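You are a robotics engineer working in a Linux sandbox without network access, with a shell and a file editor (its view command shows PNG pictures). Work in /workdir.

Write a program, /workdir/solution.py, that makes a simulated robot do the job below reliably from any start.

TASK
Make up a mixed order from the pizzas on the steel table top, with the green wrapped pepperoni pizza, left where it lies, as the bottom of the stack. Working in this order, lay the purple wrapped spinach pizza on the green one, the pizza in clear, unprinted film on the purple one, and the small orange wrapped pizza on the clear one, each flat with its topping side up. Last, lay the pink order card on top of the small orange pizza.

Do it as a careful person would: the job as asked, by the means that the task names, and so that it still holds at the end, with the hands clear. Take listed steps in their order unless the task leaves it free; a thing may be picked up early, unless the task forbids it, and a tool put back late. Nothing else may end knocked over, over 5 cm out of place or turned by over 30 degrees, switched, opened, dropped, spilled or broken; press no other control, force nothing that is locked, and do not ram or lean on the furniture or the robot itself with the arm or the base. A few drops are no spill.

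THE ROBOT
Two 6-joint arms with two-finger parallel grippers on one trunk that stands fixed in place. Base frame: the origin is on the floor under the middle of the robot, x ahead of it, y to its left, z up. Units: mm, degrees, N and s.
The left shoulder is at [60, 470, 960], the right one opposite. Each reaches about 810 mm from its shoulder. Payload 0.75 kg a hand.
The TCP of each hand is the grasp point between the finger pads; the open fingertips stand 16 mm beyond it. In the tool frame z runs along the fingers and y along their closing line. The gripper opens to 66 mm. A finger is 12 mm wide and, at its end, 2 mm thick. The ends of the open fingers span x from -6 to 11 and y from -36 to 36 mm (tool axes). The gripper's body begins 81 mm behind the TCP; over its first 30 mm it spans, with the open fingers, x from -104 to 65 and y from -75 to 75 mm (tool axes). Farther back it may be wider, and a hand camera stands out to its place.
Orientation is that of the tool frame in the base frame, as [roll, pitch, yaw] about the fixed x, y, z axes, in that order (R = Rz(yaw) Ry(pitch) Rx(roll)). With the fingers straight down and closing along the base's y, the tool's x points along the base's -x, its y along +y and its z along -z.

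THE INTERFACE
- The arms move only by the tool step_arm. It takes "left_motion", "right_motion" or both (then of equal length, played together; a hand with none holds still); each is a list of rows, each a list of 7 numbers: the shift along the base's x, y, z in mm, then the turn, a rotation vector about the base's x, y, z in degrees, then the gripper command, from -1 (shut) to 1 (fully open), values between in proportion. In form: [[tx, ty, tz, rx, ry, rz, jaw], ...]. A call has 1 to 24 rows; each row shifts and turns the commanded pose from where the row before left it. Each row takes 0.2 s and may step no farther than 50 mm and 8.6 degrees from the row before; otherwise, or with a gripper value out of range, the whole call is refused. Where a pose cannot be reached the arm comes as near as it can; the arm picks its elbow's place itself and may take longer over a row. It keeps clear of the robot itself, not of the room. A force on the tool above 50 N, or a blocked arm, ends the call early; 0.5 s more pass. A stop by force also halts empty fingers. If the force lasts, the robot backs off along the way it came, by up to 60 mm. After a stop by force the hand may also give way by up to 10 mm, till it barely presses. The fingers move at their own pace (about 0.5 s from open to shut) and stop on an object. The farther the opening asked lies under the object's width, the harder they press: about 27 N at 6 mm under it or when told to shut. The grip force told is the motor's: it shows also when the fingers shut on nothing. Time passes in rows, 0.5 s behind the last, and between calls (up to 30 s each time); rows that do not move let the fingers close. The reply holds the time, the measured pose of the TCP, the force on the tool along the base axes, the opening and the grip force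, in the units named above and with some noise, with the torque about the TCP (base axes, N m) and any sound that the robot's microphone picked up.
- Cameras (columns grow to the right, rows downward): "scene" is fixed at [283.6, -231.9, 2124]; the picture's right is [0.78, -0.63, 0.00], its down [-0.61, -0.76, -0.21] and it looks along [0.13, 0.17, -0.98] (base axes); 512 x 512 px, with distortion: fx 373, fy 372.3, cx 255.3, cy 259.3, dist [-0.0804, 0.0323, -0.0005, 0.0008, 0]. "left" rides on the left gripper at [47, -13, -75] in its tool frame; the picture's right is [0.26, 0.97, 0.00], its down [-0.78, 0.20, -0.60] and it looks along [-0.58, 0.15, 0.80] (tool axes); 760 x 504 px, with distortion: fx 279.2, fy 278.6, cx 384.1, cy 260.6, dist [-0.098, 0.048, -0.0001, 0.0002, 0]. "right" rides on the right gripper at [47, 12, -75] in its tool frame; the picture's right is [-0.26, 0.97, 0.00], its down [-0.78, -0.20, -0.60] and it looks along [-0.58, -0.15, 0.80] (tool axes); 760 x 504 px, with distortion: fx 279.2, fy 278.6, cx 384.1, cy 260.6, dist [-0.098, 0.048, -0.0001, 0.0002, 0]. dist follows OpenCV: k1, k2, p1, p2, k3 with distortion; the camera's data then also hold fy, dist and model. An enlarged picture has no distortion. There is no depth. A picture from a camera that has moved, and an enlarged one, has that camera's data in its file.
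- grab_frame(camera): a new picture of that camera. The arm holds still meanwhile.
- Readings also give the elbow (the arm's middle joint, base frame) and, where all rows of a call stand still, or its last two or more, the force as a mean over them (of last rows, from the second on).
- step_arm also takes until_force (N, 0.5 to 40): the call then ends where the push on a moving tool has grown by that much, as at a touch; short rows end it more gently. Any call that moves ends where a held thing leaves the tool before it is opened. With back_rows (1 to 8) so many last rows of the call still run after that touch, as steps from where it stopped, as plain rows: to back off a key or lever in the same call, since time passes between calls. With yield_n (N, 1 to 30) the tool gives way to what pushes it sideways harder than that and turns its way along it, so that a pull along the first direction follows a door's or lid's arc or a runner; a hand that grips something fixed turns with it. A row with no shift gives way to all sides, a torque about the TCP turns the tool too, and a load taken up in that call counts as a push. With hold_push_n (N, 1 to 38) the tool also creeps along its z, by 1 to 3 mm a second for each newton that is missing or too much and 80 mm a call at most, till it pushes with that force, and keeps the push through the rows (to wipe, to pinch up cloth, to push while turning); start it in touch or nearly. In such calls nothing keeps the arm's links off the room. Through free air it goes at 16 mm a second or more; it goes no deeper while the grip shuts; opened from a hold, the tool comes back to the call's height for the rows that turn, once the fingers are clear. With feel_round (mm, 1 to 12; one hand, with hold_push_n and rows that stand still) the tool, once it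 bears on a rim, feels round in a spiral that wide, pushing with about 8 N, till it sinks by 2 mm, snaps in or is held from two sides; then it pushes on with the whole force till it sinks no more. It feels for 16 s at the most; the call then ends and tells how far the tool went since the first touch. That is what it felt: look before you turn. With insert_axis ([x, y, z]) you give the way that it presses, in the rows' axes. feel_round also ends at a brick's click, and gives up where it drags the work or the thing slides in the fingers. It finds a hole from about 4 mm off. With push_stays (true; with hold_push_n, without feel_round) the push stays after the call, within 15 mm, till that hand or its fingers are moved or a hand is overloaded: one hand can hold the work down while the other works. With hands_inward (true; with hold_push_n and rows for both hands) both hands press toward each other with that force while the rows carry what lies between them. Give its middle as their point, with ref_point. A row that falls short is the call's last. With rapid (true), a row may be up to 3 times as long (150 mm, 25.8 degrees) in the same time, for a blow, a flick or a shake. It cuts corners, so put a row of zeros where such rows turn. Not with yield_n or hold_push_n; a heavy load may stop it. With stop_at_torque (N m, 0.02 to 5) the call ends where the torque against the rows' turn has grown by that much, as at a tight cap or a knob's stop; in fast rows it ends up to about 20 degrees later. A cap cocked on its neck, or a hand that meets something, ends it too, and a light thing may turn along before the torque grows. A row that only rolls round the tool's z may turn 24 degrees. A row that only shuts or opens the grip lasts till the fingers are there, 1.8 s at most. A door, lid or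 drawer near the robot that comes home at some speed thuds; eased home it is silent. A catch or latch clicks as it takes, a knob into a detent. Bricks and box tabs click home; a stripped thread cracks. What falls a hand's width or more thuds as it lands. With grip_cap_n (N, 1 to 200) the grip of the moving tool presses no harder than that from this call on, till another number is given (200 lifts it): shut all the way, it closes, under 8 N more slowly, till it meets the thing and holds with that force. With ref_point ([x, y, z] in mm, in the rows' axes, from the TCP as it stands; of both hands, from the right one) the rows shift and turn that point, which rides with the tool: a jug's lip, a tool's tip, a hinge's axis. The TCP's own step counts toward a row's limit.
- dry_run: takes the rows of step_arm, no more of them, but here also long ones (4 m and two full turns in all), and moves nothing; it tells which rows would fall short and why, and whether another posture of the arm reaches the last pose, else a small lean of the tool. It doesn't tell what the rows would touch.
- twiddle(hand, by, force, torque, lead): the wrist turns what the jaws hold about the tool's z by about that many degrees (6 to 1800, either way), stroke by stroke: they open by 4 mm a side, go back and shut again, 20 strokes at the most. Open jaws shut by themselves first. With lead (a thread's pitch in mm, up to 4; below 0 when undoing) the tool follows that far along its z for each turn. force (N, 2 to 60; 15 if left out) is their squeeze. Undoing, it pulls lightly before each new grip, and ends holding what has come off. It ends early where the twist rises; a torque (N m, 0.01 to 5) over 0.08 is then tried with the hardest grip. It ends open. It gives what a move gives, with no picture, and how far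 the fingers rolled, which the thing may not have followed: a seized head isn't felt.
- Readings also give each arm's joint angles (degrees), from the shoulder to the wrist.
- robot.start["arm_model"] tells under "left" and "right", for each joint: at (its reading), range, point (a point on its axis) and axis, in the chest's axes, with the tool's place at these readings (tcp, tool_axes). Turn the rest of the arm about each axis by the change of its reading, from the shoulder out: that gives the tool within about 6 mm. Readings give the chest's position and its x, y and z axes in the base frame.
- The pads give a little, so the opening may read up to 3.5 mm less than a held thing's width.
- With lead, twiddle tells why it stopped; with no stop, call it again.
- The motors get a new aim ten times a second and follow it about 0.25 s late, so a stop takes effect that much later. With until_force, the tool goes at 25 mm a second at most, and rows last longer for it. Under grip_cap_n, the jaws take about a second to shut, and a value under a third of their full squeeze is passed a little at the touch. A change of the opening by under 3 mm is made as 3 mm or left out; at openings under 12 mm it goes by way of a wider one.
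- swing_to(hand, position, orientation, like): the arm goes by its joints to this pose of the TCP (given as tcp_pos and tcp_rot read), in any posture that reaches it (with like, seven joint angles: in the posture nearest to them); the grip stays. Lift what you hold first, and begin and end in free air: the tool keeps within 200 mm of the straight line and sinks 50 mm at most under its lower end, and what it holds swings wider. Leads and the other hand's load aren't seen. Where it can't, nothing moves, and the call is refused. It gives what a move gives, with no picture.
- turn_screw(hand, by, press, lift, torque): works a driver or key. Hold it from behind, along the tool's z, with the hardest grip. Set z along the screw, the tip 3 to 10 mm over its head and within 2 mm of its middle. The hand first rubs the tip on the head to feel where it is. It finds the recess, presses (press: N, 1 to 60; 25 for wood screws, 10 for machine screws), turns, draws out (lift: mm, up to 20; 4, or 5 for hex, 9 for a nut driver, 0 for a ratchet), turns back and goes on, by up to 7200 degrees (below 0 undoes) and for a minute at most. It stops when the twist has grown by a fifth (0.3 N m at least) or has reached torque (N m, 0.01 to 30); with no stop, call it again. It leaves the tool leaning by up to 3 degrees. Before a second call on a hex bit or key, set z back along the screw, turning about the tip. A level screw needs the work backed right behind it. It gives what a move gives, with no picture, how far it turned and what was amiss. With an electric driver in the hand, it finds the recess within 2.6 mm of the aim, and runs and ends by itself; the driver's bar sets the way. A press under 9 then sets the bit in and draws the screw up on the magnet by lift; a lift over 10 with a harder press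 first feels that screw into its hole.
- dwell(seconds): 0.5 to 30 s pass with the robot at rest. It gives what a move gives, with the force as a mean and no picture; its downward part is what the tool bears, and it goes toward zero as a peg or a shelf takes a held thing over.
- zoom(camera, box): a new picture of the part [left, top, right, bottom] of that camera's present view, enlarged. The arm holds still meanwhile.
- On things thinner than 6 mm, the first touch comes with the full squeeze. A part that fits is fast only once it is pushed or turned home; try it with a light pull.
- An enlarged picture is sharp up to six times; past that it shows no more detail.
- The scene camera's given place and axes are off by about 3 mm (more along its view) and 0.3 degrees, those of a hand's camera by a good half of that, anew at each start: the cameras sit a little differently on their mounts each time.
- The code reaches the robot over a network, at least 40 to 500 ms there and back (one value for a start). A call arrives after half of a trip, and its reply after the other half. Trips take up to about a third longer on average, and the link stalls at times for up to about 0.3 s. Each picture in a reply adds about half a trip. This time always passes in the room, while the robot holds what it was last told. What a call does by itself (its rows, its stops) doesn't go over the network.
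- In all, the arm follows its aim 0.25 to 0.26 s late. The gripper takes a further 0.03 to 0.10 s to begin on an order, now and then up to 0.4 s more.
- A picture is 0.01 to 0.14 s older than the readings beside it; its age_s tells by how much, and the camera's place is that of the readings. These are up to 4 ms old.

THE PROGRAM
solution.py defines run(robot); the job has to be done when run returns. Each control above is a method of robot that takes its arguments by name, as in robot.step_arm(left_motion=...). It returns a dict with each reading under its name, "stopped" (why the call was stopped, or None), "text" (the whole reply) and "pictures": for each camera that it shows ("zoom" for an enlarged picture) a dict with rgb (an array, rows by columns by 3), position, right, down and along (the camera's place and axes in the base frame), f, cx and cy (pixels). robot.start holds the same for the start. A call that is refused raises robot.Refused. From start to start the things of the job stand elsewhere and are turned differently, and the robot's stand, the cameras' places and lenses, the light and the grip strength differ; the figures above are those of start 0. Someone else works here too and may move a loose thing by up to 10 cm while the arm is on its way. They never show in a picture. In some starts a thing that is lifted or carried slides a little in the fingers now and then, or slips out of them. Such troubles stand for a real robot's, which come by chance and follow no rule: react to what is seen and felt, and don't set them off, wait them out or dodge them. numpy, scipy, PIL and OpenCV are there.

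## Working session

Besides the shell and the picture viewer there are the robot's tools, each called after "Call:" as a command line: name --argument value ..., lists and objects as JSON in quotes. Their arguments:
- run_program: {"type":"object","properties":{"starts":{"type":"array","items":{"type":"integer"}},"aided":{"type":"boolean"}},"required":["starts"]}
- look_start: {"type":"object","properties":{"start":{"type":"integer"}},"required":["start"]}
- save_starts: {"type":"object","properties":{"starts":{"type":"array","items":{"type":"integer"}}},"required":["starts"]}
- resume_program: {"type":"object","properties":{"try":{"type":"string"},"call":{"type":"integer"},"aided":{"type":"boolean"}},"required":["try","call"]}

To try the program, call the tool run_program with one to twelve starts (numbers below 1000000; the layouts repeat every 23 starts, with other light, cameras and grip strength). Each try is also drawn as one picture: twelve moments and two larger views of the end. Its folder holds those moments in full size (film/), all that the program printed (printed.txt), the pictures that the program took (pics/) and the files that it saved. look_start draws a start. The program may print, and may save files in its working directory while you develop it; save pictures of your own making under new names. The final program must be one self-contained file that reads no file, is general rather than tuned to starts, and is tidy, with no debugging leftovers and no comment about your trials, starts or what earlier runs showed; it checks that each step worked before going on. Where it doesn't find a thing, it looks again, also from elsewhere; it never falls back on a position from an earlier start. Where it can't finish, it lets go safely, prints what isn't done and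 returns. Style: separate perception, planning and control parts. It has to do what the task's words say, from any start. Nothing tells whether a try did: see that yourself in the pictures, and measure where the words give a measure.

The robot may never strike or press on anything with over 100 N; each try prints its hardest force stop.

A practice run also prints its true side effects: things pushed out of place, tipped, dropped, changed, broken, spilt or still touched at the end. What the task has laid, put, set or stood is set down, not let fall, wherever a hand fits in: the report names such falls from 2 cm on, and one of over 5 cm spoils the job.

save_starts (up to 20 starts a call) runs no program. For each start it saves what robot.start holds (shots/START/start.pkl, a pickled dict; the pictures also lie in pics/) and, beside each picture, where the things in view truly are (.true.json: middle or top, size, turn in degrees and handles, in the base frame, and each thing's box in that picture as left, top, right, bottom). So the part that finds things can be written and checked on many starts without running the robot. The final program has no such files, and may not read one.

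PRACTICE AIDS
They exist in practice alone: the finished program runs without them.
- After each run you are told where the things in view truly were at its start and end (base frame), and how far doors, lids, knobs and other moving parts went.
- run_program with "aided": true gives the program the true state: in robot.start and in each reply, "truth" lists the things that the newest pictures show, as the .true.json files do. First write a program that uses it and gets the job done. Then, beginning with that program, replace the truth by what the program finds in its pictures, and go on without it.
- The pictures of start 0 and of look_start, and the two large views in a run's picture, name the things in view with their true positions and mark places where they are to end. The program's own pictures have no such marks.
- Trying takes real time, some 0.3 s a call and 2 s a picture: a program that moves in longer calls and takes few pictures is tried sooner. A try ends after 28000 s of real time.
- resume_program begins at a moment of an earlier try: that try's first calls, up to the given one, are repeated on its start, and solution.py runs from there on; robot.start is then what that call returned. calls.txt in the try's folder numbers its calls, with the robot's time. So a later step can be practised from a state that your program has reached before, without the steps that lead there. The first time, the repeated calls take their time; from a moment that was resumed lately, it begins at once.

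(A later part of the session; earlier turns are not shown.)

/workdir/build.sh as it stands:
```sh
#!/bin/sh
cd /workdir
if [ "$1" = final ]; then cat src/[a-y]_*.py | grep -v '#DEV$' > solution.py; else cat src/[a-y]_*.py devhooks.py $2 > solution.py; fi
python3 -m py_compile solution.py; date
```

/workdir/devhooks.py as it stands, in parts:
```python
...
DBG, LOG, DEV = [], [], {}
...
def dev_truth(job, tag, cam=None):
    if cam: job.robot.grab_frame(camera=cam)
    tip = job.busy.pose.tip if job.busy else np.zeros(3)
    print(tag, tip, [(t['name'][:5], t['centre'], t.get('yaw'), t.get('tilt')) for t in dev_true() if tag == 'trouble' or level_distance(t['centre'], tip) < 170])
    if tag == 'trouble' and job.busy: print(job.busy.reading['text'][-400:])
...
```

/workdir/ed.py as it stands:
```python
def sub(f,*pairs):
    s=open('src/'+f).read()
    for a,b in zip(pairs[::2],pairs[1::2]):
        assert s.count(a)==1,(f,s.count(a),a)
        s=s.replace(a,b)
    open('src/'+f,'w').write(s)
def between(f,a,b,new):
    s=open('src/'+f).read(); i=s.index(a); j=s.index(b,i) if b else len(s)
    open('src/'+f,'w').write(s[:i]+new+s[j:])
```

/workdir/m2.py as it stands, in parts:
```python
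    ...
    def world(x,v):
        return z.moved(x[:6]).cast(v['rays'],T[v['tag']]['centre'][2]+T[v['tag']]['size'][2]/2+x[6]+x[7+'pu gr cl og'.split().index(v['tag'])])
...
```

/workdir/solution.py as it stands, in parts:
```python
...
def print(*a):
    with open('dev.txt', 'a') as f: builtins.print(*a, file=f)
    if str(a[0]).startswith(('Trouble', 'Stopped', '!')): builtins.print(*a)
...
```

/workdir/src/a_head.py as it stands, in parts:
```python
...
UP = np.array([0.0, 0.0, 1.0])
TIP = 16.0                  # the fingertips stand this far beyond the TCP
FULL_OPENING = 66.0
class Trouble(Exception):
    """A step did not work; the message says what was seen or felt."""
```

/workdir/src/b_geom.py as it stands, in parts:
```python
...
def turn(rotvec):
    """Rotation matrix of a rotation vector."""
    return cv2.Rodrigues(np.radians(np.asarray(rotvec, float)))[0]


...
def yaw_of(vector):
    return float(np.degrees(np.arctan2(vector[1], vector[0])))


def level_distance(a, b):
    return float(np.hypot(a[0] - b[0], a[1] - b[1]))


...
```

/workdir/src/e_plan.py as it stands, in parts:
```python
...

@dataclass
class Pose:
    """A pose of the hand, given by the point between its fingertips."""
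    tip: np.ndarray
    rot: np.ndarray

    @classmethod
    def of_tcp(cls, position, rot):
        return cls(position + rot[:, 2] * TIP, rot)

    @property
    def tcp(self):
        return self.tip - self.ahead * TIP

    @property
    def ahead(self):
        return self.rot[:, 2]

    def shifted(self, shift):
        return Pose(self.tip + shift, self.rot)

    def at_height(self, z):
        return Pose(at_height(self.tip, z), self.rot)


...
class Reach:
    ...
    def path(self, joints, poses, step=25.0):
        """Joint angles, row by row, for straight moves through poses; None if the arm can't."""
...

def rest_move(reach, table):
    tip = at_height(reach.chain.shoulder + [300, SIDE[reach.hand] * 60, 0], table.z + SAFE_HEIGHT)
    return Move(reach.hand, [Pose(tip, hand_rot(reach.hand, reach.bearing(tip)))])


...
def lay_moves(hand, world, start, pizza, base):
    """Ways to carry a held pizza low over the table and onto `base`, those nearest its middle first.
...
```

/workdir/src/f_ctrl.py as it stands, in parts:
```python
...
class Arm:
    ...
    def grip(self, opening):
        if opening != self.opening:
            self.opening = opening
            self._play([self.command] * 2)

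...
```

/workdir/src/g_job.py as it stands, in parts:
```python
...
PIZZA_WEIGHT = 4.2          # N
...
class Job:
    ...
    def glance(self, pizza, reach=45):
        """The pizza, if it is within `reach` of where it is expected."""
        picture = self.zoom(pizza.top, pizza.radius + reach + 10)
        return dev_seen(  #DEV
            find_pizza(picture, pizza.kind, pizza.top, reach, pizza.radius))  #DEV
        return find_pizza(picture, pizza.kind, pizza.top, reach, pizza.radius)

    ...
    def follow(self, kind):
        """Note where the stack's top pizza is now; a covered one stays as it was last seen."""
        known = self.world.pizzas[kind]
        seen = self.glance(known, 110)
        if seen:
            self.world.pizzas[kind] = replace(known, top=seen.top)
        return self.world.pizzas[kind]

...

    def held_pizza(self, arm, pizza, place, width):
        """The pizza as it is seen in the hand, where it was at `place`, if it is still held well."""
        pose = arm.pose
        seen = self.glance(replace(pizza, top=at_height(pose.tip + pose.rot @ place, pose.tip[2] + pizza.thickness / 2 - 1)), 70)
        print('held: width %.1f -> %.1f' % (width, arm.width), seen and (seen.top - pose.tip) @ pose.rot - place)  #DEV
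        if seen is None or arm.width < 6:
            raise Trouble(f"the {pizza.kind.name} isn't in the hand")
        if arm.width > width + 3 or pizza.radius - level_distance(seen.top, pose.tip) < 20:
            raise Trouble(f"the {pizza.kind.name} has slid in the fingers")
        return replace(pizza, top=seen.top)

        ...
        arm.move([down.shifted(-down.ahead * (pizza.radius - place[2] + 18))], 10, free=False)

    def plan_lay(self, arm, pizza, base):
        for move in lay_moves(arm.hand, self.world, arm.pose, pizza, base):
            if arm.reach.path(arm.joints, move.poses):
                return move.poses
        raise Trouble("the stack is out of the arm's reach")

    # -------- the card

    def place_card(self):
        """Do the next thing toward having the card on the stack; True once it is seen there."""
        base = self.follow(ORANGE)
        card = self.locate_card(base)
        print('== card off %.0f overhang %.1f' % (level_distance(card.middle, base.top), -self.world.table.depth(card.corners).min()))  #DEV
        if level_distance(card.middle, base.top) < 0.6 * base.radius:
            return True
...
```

Call:
run_program --starts '[0,5]' --aided true

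```text
start 0: the program crashed; ended at 3 s after 2 calls; force stops 0; side effects: none; picture: runs/008_start0/film.png
truly, at the start (base frame, mm): wrapped pizza middle [595.0, 201.0, 907.0], turned 177.0 degrees; wrapped pizza middle [580.0, -104.0, 907.0], turned 177.0 degrees; clear-wrapped pizza middle [559.0, 503.0, 905.0], turned 177.0 degrees; small wrapped pizza middle [560.0, -404.0, 909.0], turned 177.0 degrees; order card middle [500.0, -556.0, 898.0], turned -93.0 degrees
truly, at the end (base frame, mm): wrapped pizza middle [595.0, 201.0, 907.0], turned 177.0 degrees; wrapped pizza middle [580.0, -104.0, 907.0], turned 177.0 degrees; clear-wrapped pizza middle [559.0, 503.0, 905.0], turned 177.0 degrees; small wrapped pizza middle [560.0, -404.0, 909.0], turned 177.0 degrees; order card middle [500.0, -556.0, 898.0], turned -93.0 degrees
Traceback (most recent call last):
  File "solution.py", line 1387, in run
    job.work_at(steps[0][1])
    ~~~~~~~~~~~^^^^^^^^^^^^^
  File "solution.py", line 1366, in work_at
    if step():
       ~~~~^^
  File "solution.py", line 1097, in survey
    arm.swing(arm.reach.postures(rest_move(arm.reach, self.world.table).poses[0])[0])
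    ~~~~~~~~~^^^^^^^^^^^^^^^^^^^^^^^^^^^^^^^^^^^^^^^^^^^^^^^^^^^^^^^^^^^^^^^^^^^^^^^^
  File "solution.py", line 964, in swing
    dev_move(self, self.reach.pose(joints), 'swing')  #DEV
                                   ^^^^^^
NameError: name 'joints' is not defined. Did you mean: 'self.joints'?

start 5: the program crashed; ended at 3 s after 2 calls; force stops 0; side effects: none; picture: runs/008_start5/film.png
truly, at the start (base frame, mm): wrapped pizza middle [617.0, 259.0, 919.0], turned -176.0 degrees; wrapped pizza middle [638.0, -40.0, 919.0], turned -176.0 degrees; clear-wrapped pizza middle [596.0, 582.0, 917.0], turned 2.0 degrees; small wrapped pizza middle [653.0, -344.0, 920.0], turned -176.0 degrees; order card middle [610.0, -503.0, 910.0], turned -86.0 degrees
truly, at the end (base frame, mm): wrapped pizza middle [617.0, 259.0, 919.0], turned -176.0 degrees; wrapped pizza middle [638.0, -40.0, 919.0], turned -176.0 degrees; clear-wrapped pizza middle [596.0, 582.0, 917.0], turned 2.0 degrees; small wrapped pizza middle [653.0, -344.0, 920.0], turned -176.0 degrees; order card middle [610.0, -503.0, 910.0], turned -86.0 degrees
Traceback (most recent call last):
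  File "solution.py", line 1387, in run
    job.work_at(steps[0][1])
    ~~~~~~~~~~~^^^^^^^^^^^^^
  File "solution.py", line 1366, in work_at
    if step():
       ~~~~^^
  File "solution.py", line 1097, in survey
    arm.swing(arm.reach.postures(rest_move(arm.reach, self.world.table).poses[0])[0])
    ~~~~~~~~~^^^^^^^^^^^^^^^^^^^^^^^^^^^^^^^^^^^^^^^^^^^^^^^^^^^^^^^^^^^^^^^^^^^^^^^^
  File "solution.py", line 964, in swing
    dev_move(self, self.reach.pose(joints), 'swing')  #DEV
                                   ^^^^^^
NameError: name 'joints' is not defined. Did you mean: 'self.joints'?
```

```bash
cd /workdir && sed -i "s/self.reach.pose(joints), 'swing'/self.reach.pose(aim), 'swing'/" src/f_ctrl.py && cat > lint.py <<'E'
import symtable,builtins,re
src=open('solution.py').read(); top=symtable.symtable(src,'s','exec')
known={s.get_name() for s in top.get_symbols() if s.is_assigned() or s.is_imported() or s.is_namespace()}|set(dir(builtins))
def walk(t):
    for s in t.get_symbols():
        if s.is_global() and s.is_referenced() and s.get_name() not in known: print('UNDEFINED',t.get_name(),s.get_name())
    for c in t.get_children(): walk(c)
walk(top)
for n in set(re.findall(r'def (\w+)',src))|set(re.findall(r'^([A-Z_]+) =',src,re.M)):
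    if len(re.findall(r'\b'+n+r'\b',src))<2 and n!='run': print('unused',n)
E
echo "python3 lint.py" >> build.sh; ./build.sh
```

```text
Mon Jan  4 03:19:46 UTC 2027
```

Call:
run_program --starts '[0,5]' --aided true

```text
start 0: the program ran to its end; ended at 240 s after 220 calls; force stops 0; side effects: frozen small tipped; frozen small on the floor; frozen small is still touched; picture: runs/009_start0/film.png
truly, at the start (base frame, mm): wrapped pizza middle [595.0, 201.0, 907.0], turned 177.0 degrees; wrapped pizza middle [580.0, -104.0, 907.0], turned 177.0 degrees; clear-wrapped pizza middle [559.0, 503.0, 905.0], turned 177.0 degrees; small wrapped pizza middle [560.0, -404.0, 909.0], turned 177.0 degrees; order card middle [500.0, -556.0, 898.0], turned -93.0 degrees
truly, at the end (base frame, mm): wrapped pizza middle [610.0, -4.0, 935.0], turned 133.0 degrees; wrapped pizza middle [580.0, -104.0, 907.0], turned 177.0 degrees; clear-wrapped pizza middle [683.0, 138.0, 928.0], turned 127.0 degrees; small wrapped pizza middle [-195.0, -162.0, 59.0], turned -39.0 degrees; order card middle [493.0, -557.0, 898.0], turned -92.0 degrees; piece of crust middle [604.0, -687.0, 907.0]; scrap tub middle [603.0, -721.0, 937.0], turned -93.0 degrees; piece of crust middle [601.0, -754.0, 906.0]
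! heard thud 235.9
Trouble: the orange pizza isn't to be seen
Trouble: the orange pizza isn't to be seen
Trouble: the orange pizza isn't to be seen
Trouble: the orange pizza isn't to be seen
Stopped, as the orange pizza isn't to be seen. Not done: lay the orange pizza on the clear-wrapped pizza; lay the order card on the orange pizza.

start 5: the program ran to its end; ended at 251 s after 201 calls; force stops 0; side effects: none; picture: runs/009_start5/film.png
truly, at the start (base frame, mm): wrapped pizza middle [617.0, 259.0, 919.0], turned -176.0 degrees; wrapped pizza middle [638.0, -40.0, 919.0], turned -176.0 degrees; clear-wrapped pizza middle [596.0, 582.0, 917.0], turned 2.0 degrees; small wrapped pizza middle [653.0, -344.0, 920.0], turned -176.0 degrees; order card middle [610.0, -503.0, 910.0], turned -86.0 degrees
truly, at the end (base frame, mm): wrapped pizza middle [636.0, -38.0, 941.0], turned 163.0 degrees; wrapped pizza middle [638.0, -40.0, 919.0], turned -176.0 degrees; clear-wrapped pizza middle [592.0, 594.0, 917.0], turned 3.0 degrees; small wrapped pizza middle [653.0, -344.0, 920.0], turned -176.0 degrees; order card middle [610.0, -503.0, 910.0], turned -86.0 degrees; piece of crust middle [729.0, -621.0, 918.0]; scrap tub middle [731.0, -655.0, 948.0], turned -86.0 degrees
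Trouble: the stack is out of the arm's reach
Trouble: the stack is out of the arm's reach
Trouble: the stack is out of the arm's reach
Trouble: the stack is out of the arm's reach
Stopped, as the stack is out of the arm's reach. Not done: lay the clear-wrapped pizza on the purple pizza; lay the orange pizza on the clear-wrapped pizza; lay the order card on the orange pizza.
```

```bash
cd /workdir && sed -n '/^calib/,$p' runs/009_start0/dev.txt | cut -c1-330 | head -90; grep -B4 '^calib' runs/009_start0/dev.txt | head -4
```

```text
calib [-5.  -0.9 -1.5  2.2  0.2  0.3 -0.1] [-0.6  0.6  0.2  2.3 -0.7  3.1 -2.3  4.9  1.8 -0.1 -0.6  0.3 -1.  -0.2 -0.  -0.1  0. ] [-1.6  1.   0.   4.4  1.6 -2.9  3.6 -2.9 -2.4  1.  -0.7  1.4  0.6 -0.9 -0.  -0.  -0. ] {'left': (array([-4.8,  0.4,  6.2]), array([0.5, 0.3, 0.4])), 'right': (array([ 0.9,  0.6, -3.3]), array([1.5, 0.
table [498.2  54.5 895. ] -3.616107766501104
Done: find the pizzas and the table.
seen green pizza [ 577.6 -101.8  905.6] R 147.1 (1.0,) ('err', [-2.4, 2.2, -1.4], 147.0, 'tilt', 0)
seen purple pizza [593.8 202.6 905.6] R 147.3 (1.0,) ('err', [-1.2, 1.6, -1.4], 147.0, 'tilt', 0)
== pizza purple pizza off 305 overhang 61
  93 l T [407. 214. 907.] err [0.2 1.9 0.6] q [ 62  29 135  57 -81  74] w 66.0 
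seen purple pizza [593.8 202.5 905.8] R 147.3 (1.0,) ('err', [-1.2, 1.5, -1.2], 147.0, 'tilt', 0)
  96 l F [498. 209. 907.] err [ 0.5 -0.8 -0.8] q [ 49  33 122  45 -72  70] w 66.0 
gripped depth 52 width 21.3 of 21.7 force 27.0 [500.  207.5 907.8] [('wrapp', [595.0, 200.0, 907.0], 177.0, 0)]
  99 l F [500. 208. 926.] err [0.3 0.9 0.6] q [ 48  30 122  45 -71  68] w 21.3 
seen purple pizza [594.2 203.1 925.3] R 147.1 (0.98,) ('err', [-1.8, 1.1, -0.7], 147.0, 'tilt', 0)
held: width 21.3 -> 21.3 [ 0.2 -0.5  0.2]
  100 l T [500. 208. 926.] err [ 0.7  1.6 -0.4] q [ 48  30 122  45 -70  68] w 21.3 
seen green pizza [ 577.6 -101.7  905.6] R 147.1 (1.0,) ('err', [-2.4, 2.3, -1.4], 147.0, 'tilt', 0)
  105 l T [438. -39. 949.] err [1.3 1.1 1.6] q [ 67  41  91  52 -57  50] w 21.3 
seen purple pizza [528.3 -67.1 949.9] R 147.0 (0.98,) ('err', [-1.7, 2.9, -1.1], 147.0, 'tilt', 0)
held: width 21.3 -> 21.3 [-7.7 -0.1 -0.6]
  108 l F [432. -53. 928.] err [ 0.1 -1.2  2. ] q [ 69  45  87  52 -58  50] w 21.3 
down [432.6 -54.4 930.3] [('wrapp', [523.0, -87.0, 930.0], 162.0, 0), ('wrapp', [580.0, -104.0, 907.0], 177.0, 0)]
  112 l F [367. -24. 928.] err [ 1.   1.3 -0.3] q [ 75  39 101  56 -66  54] w 66.0 
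seen green pizza [ 579.7 -102.7  905.8] R 144.5 (0.62,) ('err', [-0.3, 1.3, -1.2], 147.0, 'tilt', 0)
seen purple pizza [521.6 -84.6 927.3] R 147.1 (0.99,) ('err', [-2.4, 2.4, -1.7], 147.0, 'tilt', 0)
== pizza purple pizza off 61 overhang 115
  116 l T [364. -36. 927.] err [0.7 0.7 2.5] q [ 78  38  93  75 -60  39] w 0.0 
  119 l F [439. -59. 927.] err [-0.8 -1.5 -0.4] q [ 70  45  78  74 -52  32] w 0.0 
  121 l T [364. -36. 927.] err [ 1.   1.3 -1.3] q [ 77  38  93  75 -59  39] w 0.0 
seen nothing [1.23, ('share', 0.99), ('share', 0.45)]
seen purple pizza [ 578.6 -102.   927.3] R 147.1 (1.0,) ('err', [-2.4, 2.0, -1.7], 147.0, 'tilt', 0)
== pizza purple pizza off 1 overhang 57
Done: lay the purple pizza on the green pizza.
seen purple pizza [ 578.6 -102.   927.3] R 147.1 (1.0,) ('err', [-2.4, 2.0, -1.7], 147.0, 'tilt', 0)
seen clear-wrapped pizza [557.9 504.3 903.2] R 143.7 (0.85,) ('err', [-1.1, 1.3, -1.8], 143.5, 'tilt', 0)
== pizza clear-wrapped pizza off 607 overhang 113
  125 l T [ 365.  -34. 1095.] err [ 1.4  0.5 -0.4] q [ 77  22  84  90 -57  10] w 65.7 
  129 l s [ 390.  515. 1095.] err [ 2.8 -0.8 -4.5] q [-23 -37 155 -51 -38 128] w 65.7 
  131 l T [390. 515. 904.] err [ 1.1 -0.5  3.7] q [-24  27 164 -32 -99  81] w 65.7 
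seen clear-wrapped pizza [557.9 504.3 903.2] R 143.7 (0.87,) ('err', [-1.1, 1.3, -1.8], 143.5, 'tilt', 0)
  134 l F [465. 510. 904.] err [-0.3  0.9  2.7] q [-14  26 151 -21 -87  88] w 65.7 
gripped depth 50 width 16.2 of 16.5 force 26.7 [465.1 510.6 905.6] [('clear', [559.0, 503.0, 905.0], 177.0, 0)]
  137 l F [465. 511. 924.] err [-1.3 -2.   1.4] q [-14  20 152 -20 -82  89] w 16.2 
seen clear-wrapped pizza [555.7 500.3 924. ] R 142.9 (0.77,) ('err', [-2.3, 1.3, 1.0], 143.5, 'tilt', 1)
held: width 16.2 -> 16.2 [ 1.7 -1.5 -0.7]
  140 l T [447. 242. 925.] err [-0.3 -0.4  2.3] q [ 52  24 136  48 -76  73] w 16.8 
seen purple pizza [ 578.6 -102.   927.3] R 147.2 (1.0,) ('err', [-2.4, 2.0, -1.7], 147.0, 'tilt', 0)
  148 l T [ 441. -178.  968.] err [-0.1  0.5 -0.2] q [ 70  59  50  62 -39  28] w 16.8 
seen clear-wrapped pizza [ 522.8 -217.3  967.4] R 141.3 (0.8,) ('err', [-4.2, 3.7, 5.4], 143.5, 'tilt', 4)
held: width 16.2 -> 16.8 [-14.    1.2  -1.6]
  156 l F [432. -58. 947.] err [ 1.  -0.4  4.7] q [ 69  43  86  54 -56  47] w 16.2 
down [432.9 -58.2 952. ] [('wrapp', [580.0, -104.0, 907.0], 177.0, 0), ('clear', [524.0, -88.0, 950.0], 164.0, 1)]
  161 l F [367. -29. 947.] err [1.  1.  2.8] q [ 76  36 100  57 -64  51] w 66.0 
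seen purple pizza [ 594.5 -201.9  927.3] R 146.9 (0.72,) ('err', [-2.5, 2.1, -1.7], 147.0, 'tilt', 0)
seen clear-wrapped pizza [521.7 -85.9 946.4] R 143.4 (0.93,) ('err', [-2.3, 2.1, -1.6], 143.5, 'tilt', 0)
== pizza clear-wrapped pizza off 137 overhang 111
  164 l T [ 368.  -28. 1095.] err [2.3 1.7 2.7] q [ 75  20  94  69 -55  28] w 0.0 
  167 l s [ 436.   51. 1095.] err [  2.2  -4.9 -21.2] q [ 43   7 109 -52 -20 132] w 0.0 
  169 l T [436.  51. 946.] err [ 0.7  0.6 -1.3] q [ 43  23 118 -25 -42 102] w 0.0 
  177 l F [518. -80. 946.] err [-0.9  0.2 -1.3] q [ 48  44  76 -30 -22 112] w 0.0 
  180 l T [436.  51. 946.] err [-1.1 -0.7 -1.5] q [ 43  23 118 -25 -42 101] w 0.0 
seen nothing [0.26, ('share', 0.93), ('share', 0.45)]
seen clear-wrapped pizza [ 597.3 -197.1  946.4] R 143.4 (0.91,) ('err', [-2.7, 1.9, -1.6], 143.5, 'tilt', 0)
== pizza clear-wrapped pizza off 6 overhang 29
Done: lay the clear-wrapped pizza on the purple pizza.
seen clear-wrapped pizza [ 597.3 -196.9  946.4] R 143.4 (0.89,) ('err', [-2.7, 2.1, -1.6], 143.5, 'tilt', 0)
seen orange pizza [ 557.9 -401.6  905.6] R 126.6 (0.84,) ('err', [-3.1, 2.4, -3.4], 127.0, 'tilt', 1)
== pizza orange pizza off 208 overhang 38
  187 l T [ 358.  535. 1095.] err [ 0.7 -0.4 -0.9] q [-11 -49 160  -2 -20  87] w 65.7 
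  190 r T [ 391. -391.  907.] err [-0.2 -1.   1. ] q [ 41  25 162  39 -97  97] w 66.0 
seen orange pizza [ 557.9 -401.6  905.7] R 126.6 (0.83,) ('err', [-3.1, 2.4, -3.3], 127.0, 'tilt', 1)
  192 r F [ 467. -396.  907.] err [-0.4  0.7 -0.9] q [ 27  25 150  24 -87  90] w 66.0 
gripped depth 35 width 21.3 of 21.5 force 26.4 [ 467.6 -395.4  904.6] [('small', [561.0, -404.0, 909.0], 178.0, 1), ('order', [501.0, -556.0, 898.0], -92.0, 1)]
  195 r F [ 459. -395.  905.] err [-0.2 -0.7  0.6] q [ 28  25 151  25 -88  90] w 21.3 
  198 r T [ 411. -393.  908.] err [ 0.1 -1.1 -0.1] q [ 36  25 159  34 -95  94] w 66.0 
seen clear-wrapped pizza [ 593.1 -196.9  946.4] R 143.4 (0.9,) ('err', [-2.9, 2.1, -1.6], 143.5, 'tilt', 0)
seen orange pizza [ 549.2 -401.5  905.7] R 126.7 (0.8,) ('err', [-2.8, 2.5, -3.3], 127.0, 'tilt', 1)
== pizza orange pizza off 209 overhang 47
  199 r T [ 383. -391.  907.] err [ 0.5 -1.1 -0.5] q [ 43  25 163  41 -97  98] w 66.0 
seen orange pizza [ 549.2 -401.5  905.7] R 126.7 (0.8,) ('err', [-2.8, 2.5, -3.3], 127.0, 'tilt', 1)
  202 r F [ 467. -396.  907.] err [ 0.3  0.1 -1.4] q [ 26  25 150  24 -87  90] w 66.0 
gripped depth 44 width 21.3 of 21.5 force 26.7 [ 467.8 -396.8  904.9] [('small', [552.0, -404.0, 909.0], 178.0, 1), ('order', [493.0, -556.0, 898.0], -92.0, 1)]
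  205 r F [ 468. -397.  923.] err [-0.4 -2.1 -3.6] q [ 26  20 150  24 -83  87] w 21.3 
seen orange pizza [ 549.  -404.3  918.4] R 126.0 (0.81,) ('err', [-3.0, 1.7, -1.6], 127.0, 'tilt', 2)
held: width 21.3 -> 21.3 [-0.7 -0.8  0.1]
  206 r T [ 467. -399.  919.] err [-0.8 -1.5 -0.9] q [ 26  20 151  24 -83  86] w 21.3 
seen clear-wrapped pizza [ 595.2 -197.2  946.4] R 143.5 (0.89,) ('err', [-1.8, 1.8, -6.6], 143.5, 'tilt', 2)
  210 r T [ 448. -244.  987.] err [-0.3 -0.7 -4.6] q [ 45   8 144  25 -66  78] w 22.2 
seen orange pizza [ 525.4 -227.2  982.1] R 123.1 (0.72,) ('err', [-4.6, -0.2, 8.1], 127.0, 'tilt', 7)
held: width 21.3 -> 22.2 [-5.3 -1.1 -1.9]
  213 r F [ 444. -232.  966.] err [-0.4  0.2 -0.4] q [ 48  13 142  27 -71  80] w 22.5 
down [ 444.  -231.4  966. ] [('small', [527.0, -216.0, 958.0], -166.0, 6)]
seen green pizza [ 577.6 -101.9  905.6] R 147.1 (1.0,) ('err', [-2.4, 2.1, -1.4], 147.0, 'tilt', 0)
seen purple pizza [593.8 202.6 905.6] R 147.3 (1.0,) ('err', [-1.2, 1.6, -1.4], 147.0, 'tilt', 0)
seen clear-wrapped pizza [557.9 504.3 903.2] R 143.7 (0.89,) ('err', [-1.1, 1.3, -1.8], 143.5, 'tilt', 0)
seen orange pizza [ 557.8 -401.4  905.6] R 126.7 (0.97,) ('err', [-2.2, 2.6, -3.4], 127.0, 'tilt', 1)
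```

View /workdir/runs/009_start0/film.png

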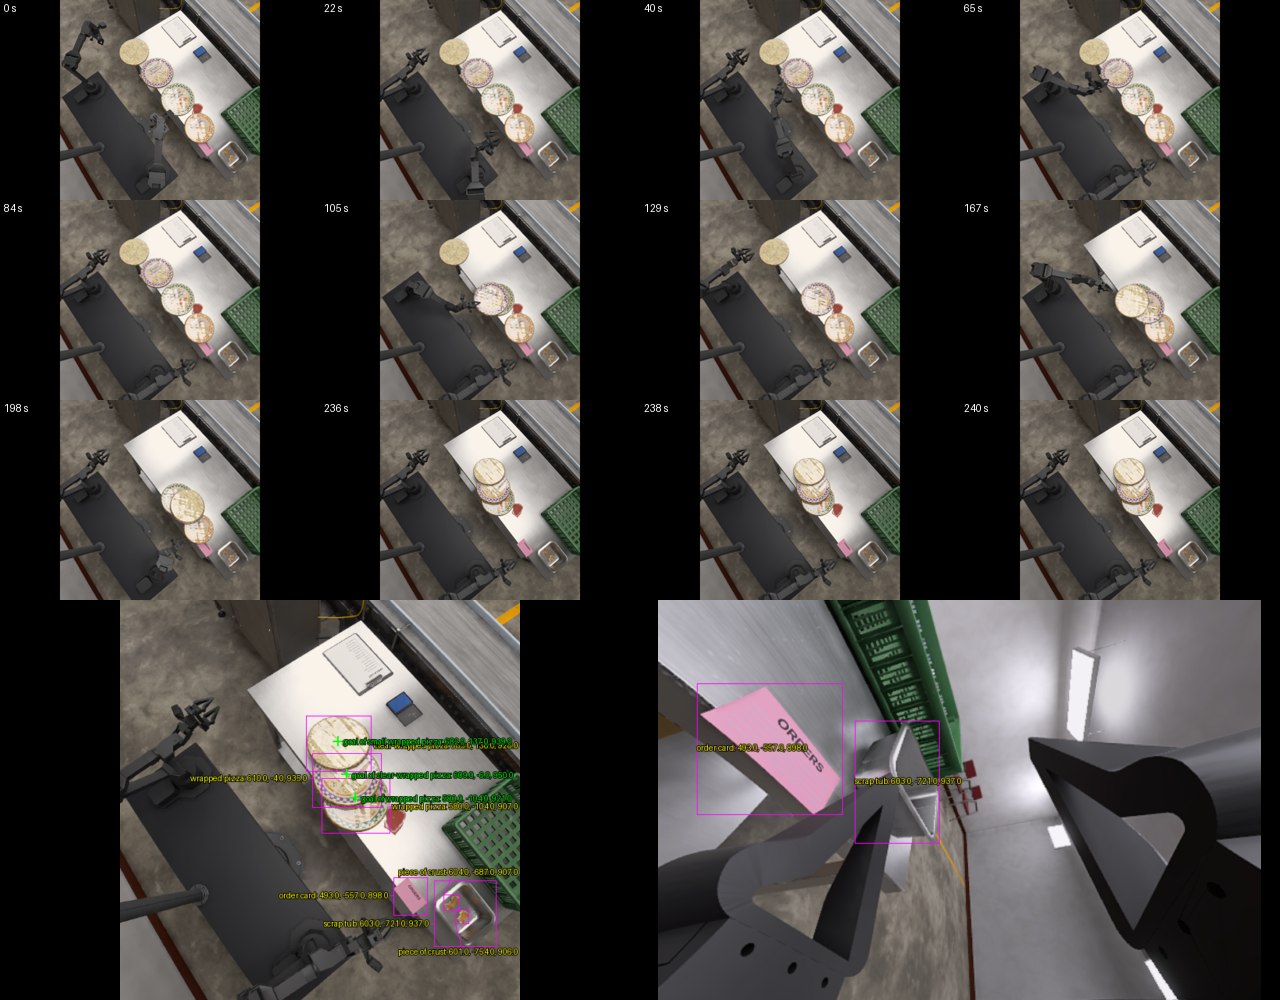

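```bash
cd /workdir && python3 - <<'E'
from ed import *
between('g_job.py','    def held_pizza','    # -------- the card','''    def check_hold(self, arm, hold):
        """The hold on a pizza as it is seen now, if it is still a good one."""
        pose, name = arm.pose, hold.pizza.kind.name
        seen = self.glance(hold.pizza_at(pose), 70)
        print('held: width %.1f -> %.1f' % (hold.width, arm.width), seen and (seen.top - hold.pizza_at(pose).top) @ pose.rot)  #DEV
        if seen is None or arm.width < 6:
            raise Trouble(f"the {name} isn't in the hand")
        hold = Hold(replace(hold.pizza, top=seen.top), pose, hold.width)
        if arm.width > hold.width + 3 or hold.depth < 20:
            raise Trouble(f"the {name} has slid in the fingers")
        return hold

    def plan_lay(self, arm, hold, base):
        for move in lay_moves(arm.hand, self.world, arm.pose, hold.pizza_at(arm.pose), base):
            if arm.reach.path(arm.joints, move.poses):
                return move.poses
        raise Trouble("the stack is out of the arm's reach")

    def lay_pizza(self, pizza, base):
        arm = self.busy
        hold = Hold(pizza, arm.pose, arm.width)
        self.way_back = [arm.pose.shifted(UP * 18), arm.pose]
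        arm.load = (PIZZA_WEIGHT, pizza.radius - hold.depth + TIP)
        arm.move(self.way_back[:1], 5, free=False)
        hold = self.check_hold(arm, hold)
        arm.move(self.plan_lay(arm, hold, base)[:1], 20)
        base = self.follow(base.kind)
        beside, raised, above, _ = self.plan_lay(arm, hold, base)
        self.way_back[:0] = [raised, beside]
        arm.move([beside, raised, above], 15)
        hold = self.check_hold(arm, hold)
        above, down = self.plan_lay(arm, hold, base)[2:]
        arm.move([above, down], 4, free=False)
        dev_truth(self, 'down')  #DEV
        self.way_back, arm.load = [], (0.0, 0.0)
        arm.grip(pizza.thickness + 10)
        arm.grip(FULL_OPENING)
        self.world.pizzas[pizza.kind] = hold.pizza_at(down)
        arm.move([down.shifted(-down.ahead * (hold.depth + 18))], 10, free=False)

''')
sub('e_plan.py','''def rest_move(''','''@dataclass
class Hold:
    """A pizza in the fingers, as it lay when the hand was at `pose`."""
    pizza: Pizza
    pose: Pose
    width: float

    @property
    def depth(self):
        return self.pizza.radius - level_distance(self.pizza.top, self.pose.tip)

    def pizza_at(self, pose):
        lever = turn(UP * (yaw_of(pose.ahead) - yaw_of(self.pose.ahead))) @ (self.pizza.top - self.pose.tip)
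        return replace(self.pizza, top=pose.tip + at_height(lever, self.pizza.thickness / 2 - 1))


def rest_move(''')
E
./build.sh; sed -n '/^calib/,$p' runs/009_start5/dev.txt | cut -c1-400 | head -30
```

```text
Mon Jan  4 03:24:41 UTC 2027
calib [ 7.2  0.8 -1.2  0.3  0.2 -0.   0.2] [ 0.6 -0.4 -0.2 -1.8  1.3  0.1  0.3  0.7  1.   0.5  0.2  0.6 -0.6  0.8 -0.1 -0.2  0. ] [-0.1 -0.   0.3  0.9 -0.7  2.9 -1.3  0.9 -1.2  0.2 -0.2  0.4  1.  -1.5 -0.  -0.1  0. ] {'left': (array([-2.4, -0.7,  2.3]), array([0.3, 0.6, 0.4])), 'right': (array([ 0. , -1.7,  0. ]), array([0.6, 0.5, 0.6]))} [0.34, 0.27, 0.4, 0.39, 0.38, 0.35, 0.31, 0.24, 0.38, 0.37,
table [534.1 111.3 907.2] 3.499539471321348
Done: find the pizzas and the table.
seen green pizza [636.3 -37.3 918. ] R 148.7 (1.0,) ('err', [-1.7, 2.7, -1.0], 148.5, 'tilt', 0)
seen purple pizza [615.1 262.2 918. ] R 148.9 (1.0,) ('err', [-1.9, 3.2, -1.0], 148.5, 'tilt', 0)
== pizza purple pizza off 300 overhang 59
  96 l T [ 360.  531. 1107.] err [-0.2  1.4 -2.5] q [-13 -51 158  -2 -17  94] w 66.0 
  98 l s [ 427.  251. 1107.] err [-0.2  2.6 -6.3] q [ 56  -7 130  75 -66  36] w 66.0 
  101 l T [427. 251. 919.] err [ 0.  -0.7 -0.2] q [ 56  26 137  63 -82  75] w 66.0 
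seen purple pizza [615.1 262.2 918.1] R 148.9 (1.0,) ('err', [-1.9, 3.2, -0.9], 148.5, 'tilt', 0)
  104 l F [518. 256. 919.] err [ 0.2 -1.3  0.2] q [ 42  30 124  51 -74  71] w 66.0 
gripped depth 52 width 21.4 of 21.9 force 29.5 [520.3 255.4 921.8] [('wrapp', [617.0, 259.0, 919.0], -176.0, 0)]
  107 l F [520. 255. 940.] err [ 1.8  1.9 -0.1] q [ 42  27 124  52 -72  68] w 21.4 
seen purple pizza [617.3 264.3 938.7] R 148.5 (0.98,) ('err', [-1.7, 2.3, 1.7], 148.5, 'tilt', 0)
held: width 21.4 -> 21.4 [ 0.8 -2.4  0.4]
  108 l T [522. 257. 940.] err [ 0.3  2.  -0.9] q [ 42  27 124  52 -72  68] w 21.4 
seen green pizza [636.3 -37.3 918. ] R 148.7 (1.0,) ('err', [-1.7, 2.7, -1.0], 148.5, 'tilt', 0)
  113 l T [489.  10. 962.] err [-1.  -0.1  0.4] q [ 60  38  94  58 -60  52] w 21.4 
seen purple pizza [580.7 -15.5 961.2] R 148.6 (0.97,) ('err', [-1.3, 2.5, 0.2], 148.5, 'tilt', 0)
held: width 21.4 -> 21.4 [-1.3  0.2  0.8]
  116 l F [487.   4. 941.] err [-1.3 -2.4  2.4] q [ 61  41  92  57 -61  54] w 21.4 
down [485.9   1.6 943.3] [('wrapp', [580.0, -26.0, 943.0], 164.0, 1), ('wrapp', [638.0, -40.0, 919.0], -176.0, 0)]
  121 l F [419.  24. 940.] err [-1.  -1.4  1.9] q [ 68  36 105  61 -69  57] w 66.0 
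seen nothing [('share', 0.97), 0.45, ('share', 0.45)]
seen purple pizza [578.2 -24.4 939.9] R 148.7 (1.0,) ('err', [-1.8, 2.6, -1.1], 148.5, 'tilt', 0)
== pizza purple pizza off 59 overhang 113
  124 l T [415.  12. 940.] err [-0.7 -2.8  2.5] q [ 70  33  98  77 -61  43] w 0.0 
  128 l F [491.  -5. 940.] err [-1.5 -2.2  0.7] q [ 62  40  86  75 -53  38] w 0.0 
  130 l T [415.  12. 940.] err [-0.8 -0.5  3.4] q [ 70  33  99  77 -61  43] w 0.0 
seen nothing [1.26, ('share', 1.0), ('share', 0.45)]
```

Call:
run_program --starts '[0,5,1,14]' --aided true

```text
start 0: the program ran to its end; ended at 219 s after 221 calls; force stops 0; side effects: order card on the floor; picture: runs/010_start0/film.png
truly, at the start (base frame, mm): wrapped pizza middle [595.0, 201.0, 907.0], turned 177.0 degrees; wrapped pizza middle [580.0, -104.0, 907.0], turned 177.0 degrees; clear-wrapped pizza middle [559.0, 503.0, 905.0], turned 177.0 degrees; small wrapped pizza middle [560.0, -404.0, 909.0], turned 177.0 degrees; order card middle [500.0, -556.0, 898.0], turned -93.0 degrees
truly, at the end (base frame, mm): wrapped pizza middle [581.0, -103.0, 929.0], turned 163.0 degrees; wrapped pizza middle [580.0, -104.0, 907.0], turned 177.0 degrees; clear-wrapped pizza middle [580.0, -97.0, 948.0], turned 160.0 degrees; small wrapped pizza middle [578.0, -97.0, 967.0], turned -161.0 degrees; order card middle [234.0, -849.0, -2.0], turned 156.0 degrees; piece of crust middle [604.0, -687.0, 907.0]; scrap tub middle [603.0, -721.0, 937.0], turned -93.0 degrees; piece of crust middle [601.0, -754.0, 906.0]
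Trouble: the card isn't to be seen
Trouble: the card isn't to be seen
Trouble: the card isn't to be seen
Trouble: the card isn't to be seen
Stopped, as the card isn't to be seen. Not done: lay the order card on the orange pizza.

start 5: the program ran to its end; ended at 393 s after 336 calls; force stops 0; side effects: none; picture: runs/010_start5/film.png
truly, at the start (base frame, mm): wrapped pizza middle [617.0, 259.0, 919.0], turned -176.0 degrees; wrapped pizza middle [638.0, -40.0, 919.0], turned -176.0 degrees; clear-wrapped pizza middle [596.0, 582.0, 917.0], turned 2.0 degrees; small wrapped pizza middle [653.0, -344.0, 920.0], turned -176.0 degrees; order card middle [610.0, -503.0, 910.0], turned -86.0 degrees
truly, at the end (base frame, mm): wrapped pizza middle [637.0, -39.0, 941.0], turned 164.0 degrees; wrapped pizza middle [638.0, -40.0, 919.0], turned -176.0 degrees; clear-wrapped pizza middle [634.0, -39.0, 960.0], turned -19.0 degrees; small wrapped pizza middle [646.0, -23.0, 979.0], turned -162.0 degrees; order card middle [643.0, -37.0, 992.0], turned -78.0 degrees; piece of crust middle [729.0, -613.0, 918.0]; scrap tub middle [729.0, -652.0, 948.0], turned -87.0 degrees

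start 1: the program ran to its end; ended at 286 s after 230 calls; force stops 0; side effects: none; picture: runs/010_start1/film.png
truly, at the start (base frame, mm): wrapped pizza middle [636.0, 156.0, 904.0], turned -178.0 degrees; wrapped pizza middle [635.0, -154.0, 904.0], turned -178.0 degrees; clear-wrapped pizza middle [553.0, 537.0, 902.0], turned -54.0 degrees; small wrapped pizza middle [633.0, -449.0, 906.0], turned -178.0 degrees; order card middle [581.0, -615.0, 895.0], turned -88.0 degrees
truly, at the end (base frame, mm): wrapped pizza middle [662.0, -425.0, 928.0], turned 177.0 degrees; wrapped pizza middle [636.0, -158.0, 904.0], turned -178.0 degrees; clear-wrapped pizza middle [563.0, -141.0, 924.0], turned -76.0 degrees; small wrapped pizza middle [633.0, -449.0, 906.0], turned -178.0 degrees; order card middle [581.0, -615.0, 895.0], turned -88.0 degrees
Stopped, as too many attempts. Not done: lay the clear-wrapped pizza on the purple pizza; lay the orange pizza on the clear-wrapped pizza; lay the order card on the orange pizza.

start 14: the program ran to its end; ended at 357 s after 266 calls; force stops 0; side effects: none; picture: runs/010_start14/film.png
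truly, at the start (base frame, mm): wrapped pizza middle [651.0, 182.0, 915.0], turned -100.0 degrees; wrapped pizza middle [613.0, -146.0, 915.0], turned 175.0 degrees; clear-wrapped pizza middle [689.0, 462.0, 913.0], turned -167.0 degrees; small wrapped pizza middle [572.0, -432.0, 916.0], turned 175.0 degrees; order card middle [517.0, -591.0, 907.0], turned -95.0 degrees
truly, at the end (base frame, mm): wrapped pizza middle [615.0, -146.0, 935.0], turned -121.0 degrees; wrapped pizza middle [615.0, -147.0, 915.0], turned 175.0 degrees; clear-wrapped pizza middle [614.0, -143.0, 952.0], turned 174.0 degrees; small wrapped pizza middle [611.0, -145.0, 969.0], turned -164.0 degrees; order card middle [614.0, -145.0, 980.0], turned -85.0 degrees; piece of crust middle [616.0, -730.0, 915.0]; scrap tub middle [621.0, -769.0, 945.0], turned -99.0 degrees; piece of crust middle [605.0, -797.0, 915.0]
```

```bash
cd /workdir && sed -n '/Done: lay the purple/,$p' runs/010_start1/dev.txt | cut -c1-200 | head -42; echo ======; sed -n '/Done: lay the orange/,$p' runs/010_start0/dev.txt | cut -c1-200 | head -24
```

```text
Done: lay the purple pizza on the green pizza.
seen purple pizza [ 633.9 -159.8  925. ] R 151.9 (1.0,) ('err', [-2.1, -5.8, -2.0], 151.0, 'tilt', 0)
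seen clear-wrapped pizza [550.7 531.6 900.3] R 147.6 (0.92,) ('err', [-2.3, -5.4, -1.7], 147.5, 'tilt', 0)
== pizza clear-wrapped pizza off 696 overhang 108
  143 l T [ 412. -123. 1092.] err [-1.5 -0.5  0.9] q [ 75  40  56  95 -54  -5] w 65.9 
  147 l s [ 364.  551. 1092.] err [ 2.3  1.6 -4. ] q [-49 -35 155 -75 -62 142] w 65.9 
  150 l T [364. 551. 901.] err [0.4 1.3 0.5] q [-49  28 163 -60 -98  76] w 65.9 
seen clear-wrapped pizza [550.7 531.7 900.2] R 147.6 (0.92,) ('err', [-2.3, -5.3, -1.8], 147.5, 'tilt', 0)
  153 l F [455. 541. 901.] err [ 0.5 -0.4 -1.8] q [-27  27 151 -37 -90  87] w 65.9 
gripped depth 52 width 16.7 of 17.0 force 25.1 [456.3 541.2 899.5] [('clear', [553.0, 537.0, 903.0], -54.0, 1)]
  156 l F [456. 541. 917.] err [-0.9 -2.8 -4.8] q [-26  22 152 -37 -86  90] w 16.9 
seen clear-wrapped pizza [548.4 527.4 911.7] R 146.2 (0.73,) ('err', [-3.6, -7.6, 3.7], 147.5, 'tilt', 3)
held: width 16.7 -> 16.9 [ 1.   0.  -1.2]
  160 l T [469. 190. 913.] err [-0.3  0.2 -2.1] q [ 54  30 127  47 -76  68] w 16.8 
seen purple pizza [ 633.9 -159.7  925. ] R 151.9 (1.0,) ('err', [-2.1, -5.7, -2.0], 151.0, 'tilt', 0)
  167 l T [ 484. -110.  967.] err [ 0.2  2.2 -4.2] q [ 68  56  59  67 -55  26] w 18.1 
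seen clear-wrapped pizza [ 576.  -127.6  961.8] R 143.3 (0.61,) ('err', [-5.0, -2.6, 13.8], 147.5, 'tilt', 7)
held: width 16.7 -> 18.1 [-9.7 -0.1 -0.6]
  170 l F [ 479. -124.  946.] err [ 1.7 -0.4  5.5] q [ 69  61  51  68 -56  25] w 17.9 
down [ 481.  -124.9  951.2] [('wrapp', [636.0, -158.0, 904.0], -178.0, 0), ('clear', [577.0, -142.0, 940.0], -62.0, 6)]
  174 l F [ 411. -102.  945.] err [-0.3  1.2 -1.5] q [ 75  52  72  66 -65  34] w 65.7 
seen nothing [0.24, ('share', 0.61), ('share', 0.45)]
seen clear-wrapped pizza [ 565.8 -141.   944.8] R 145.4 (0.9,) ('err', [-6.2, -3.0, 20.8], 147.5, 'tilt', 0)
== pizza clear-wrapped pizza off 71 overhang 118
  177 l T [406. -97. 945.] err [-0.7 -1.4  2. ] q [ 76  48  70  81 -60  22] w 0.0 
  182 l F [ 492. -121.  945.] err [-0.9 -1.7  2.2] q [ 68  60  46  86 -52   8] w 0.0 
  184 l T [406. -97. 945.] err [-0.6  0.6  0.9] q [ 76  48  70  81 -60  22] w 0.0 
seen nothing [0.17, ('share', 0.9), ('share', 0.45)]
seen clear-wrapped pizza [ 562.8 -140.3  944.8] R 145.4 (0.75,) ('err', [-5.2, -3.3, 20.8], 147.5, 'tilt', 0)
== pizza clear-wrapped pizza off 74 overhang 121
  185 l T [403. -97. 945.] err [-0.9  1.4 -0.5] q [ 76  47  71  81 -61  22] w 0.0 
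  190 l F [ 492. -121.  945.] err [-1.5 -1.3  1.7] q [ 68  60  46  87 -52   7] w 0.0 
  192 l T [403. -97. 945.] err [-1.1 -0.3 -0.3] q [ 76  48  70  82 -61  22] w 0.0 
seen nothing [0.2, ('share', 0.75), ('share', 0.45)]
seen clear-wrapped pizza [ 559.6 -139.2  944.8] R 145.4 (0.78,) ('err', [-5.4, -3.2, 20.8], 147.5, 'tilt', 0)
== pizza clear-wrapped pizza off 77 overhang 125
  193 l T [400. -95. 945.] err [-1.1  0.1 -0.7] q [ 76  47  71  81 -61  22] w 0.0 
  198 l F [ 492. -120.  945.] err [-1.5 -1.2  2.6] q [ 68  60  46  87 -53   7] w 0.0 
  200 l T [400. -95. 945.] err [-0.5  0.1 -0.3] q [ 76  47  71  81 -61  22] w 0.0 
seen nothing [0.23, ('share', 0.78), ('share', 0.45)]
seen clear-wrapped pizza [ 555.2 -138.3  944.8] R 145.4 (0.68,) ('err', [-5.8, -3.3, 20.8], 147.5, 'tilt', 0)
== pizza clear-wrapped pizza off 82 overhang 129
======
Done: lay the orange pizza on the clear-wrapped pizza.
seen orange pizza [574.6 -93.6 966.5] R 126.5 (0.98,) ('err', [-3.4, 3.4, -0.5], 127.0, 'tilt', 0)
  214 r T [ 364. -141. 1096.] err [-0.7  1.2 -0. ] q [ 73  -6 122  81 -59  27] w 65.7 
  216 r s [ 365. -531. 1096.] err [ 2.8  0.3 -4.4] q [-10 -49 159  -6 -22  93] w 65.7 
  217 r T [ 365. -531. 1096.] err [ 0.8 -0.  -2.4] q [ -9 -50 159  -2 -21  90] w 65.7 
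Trouble: the card isn't to be seen
trouble [0. 0. 0.] [('wrapp', [581.0, -103.0, 929.0], 163.0, 0), ('wrapp', [580.0, -104.0, 907.0], 177.0, 0), ('clear', [580.0, -97.0, 948.0], 160.0, 0), ('small', [578.0, -97.0, 967.0], -161.0, 0), (
seen orange pizza [574.6 -93.6 966.5] R 126.5 (0.99,) ('err', [-3.4, 3.4, -0.5], 127.0, 'tilt', 0)
Trouble: the card isn't to be seen
trouble [0. 0. 0.] [('wrapp', [581.0, -103.0, 929.0], 163.0, 0), ('wrapp', [580.0, -104.0, 907.0], 177.0, 0), ('clear', [580.0, -97.0, 948.0], 160.0, 0), ('small', [578.0, -97.0, 967.0], -161.0, 0), (
seen orange pizza [574.6 -93.6 966.5] R 126.5 (0.99,) ('err', [-3.4, 3.4, -0.5], 127.0, 'tilt', 0)
Trouble: the card isn't to be seen
trouble [0. 0. 0.] [('wrapp', [581.0, -103.0, 929.0], 163.0, 0), ('wrapp', [580.0, -104.0, 907.0], 177.0, 0), ('clear', [580.0, -97.0, 948.0], 160.0, 0), ('small', [578.0, -97.0, 967.0], -161.0, 0), (
seen orange pizza [574.5 -93.6 966.5] R 126.5 (0.99,) ('err', [-3.5, 3.4, -0.5], 127.0, 'tilt', 0)
Trouble: the card isn't to be seen
trouble [0. 0. 0.] [('wrapp', [581.0, -103.0, 929.0], 163.0, 0), ('wrapp', [580.0, -104.0, 907.0], 177.0, 0), ('clear', [580.0, -97.0, 948.0], 160.0, 0), ('small', [578.0, -97.0, 967.0], -161.0, 0), (
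Stopped, as the card isn't to be seen. Not done: lay the order card on the orange pizza.
```

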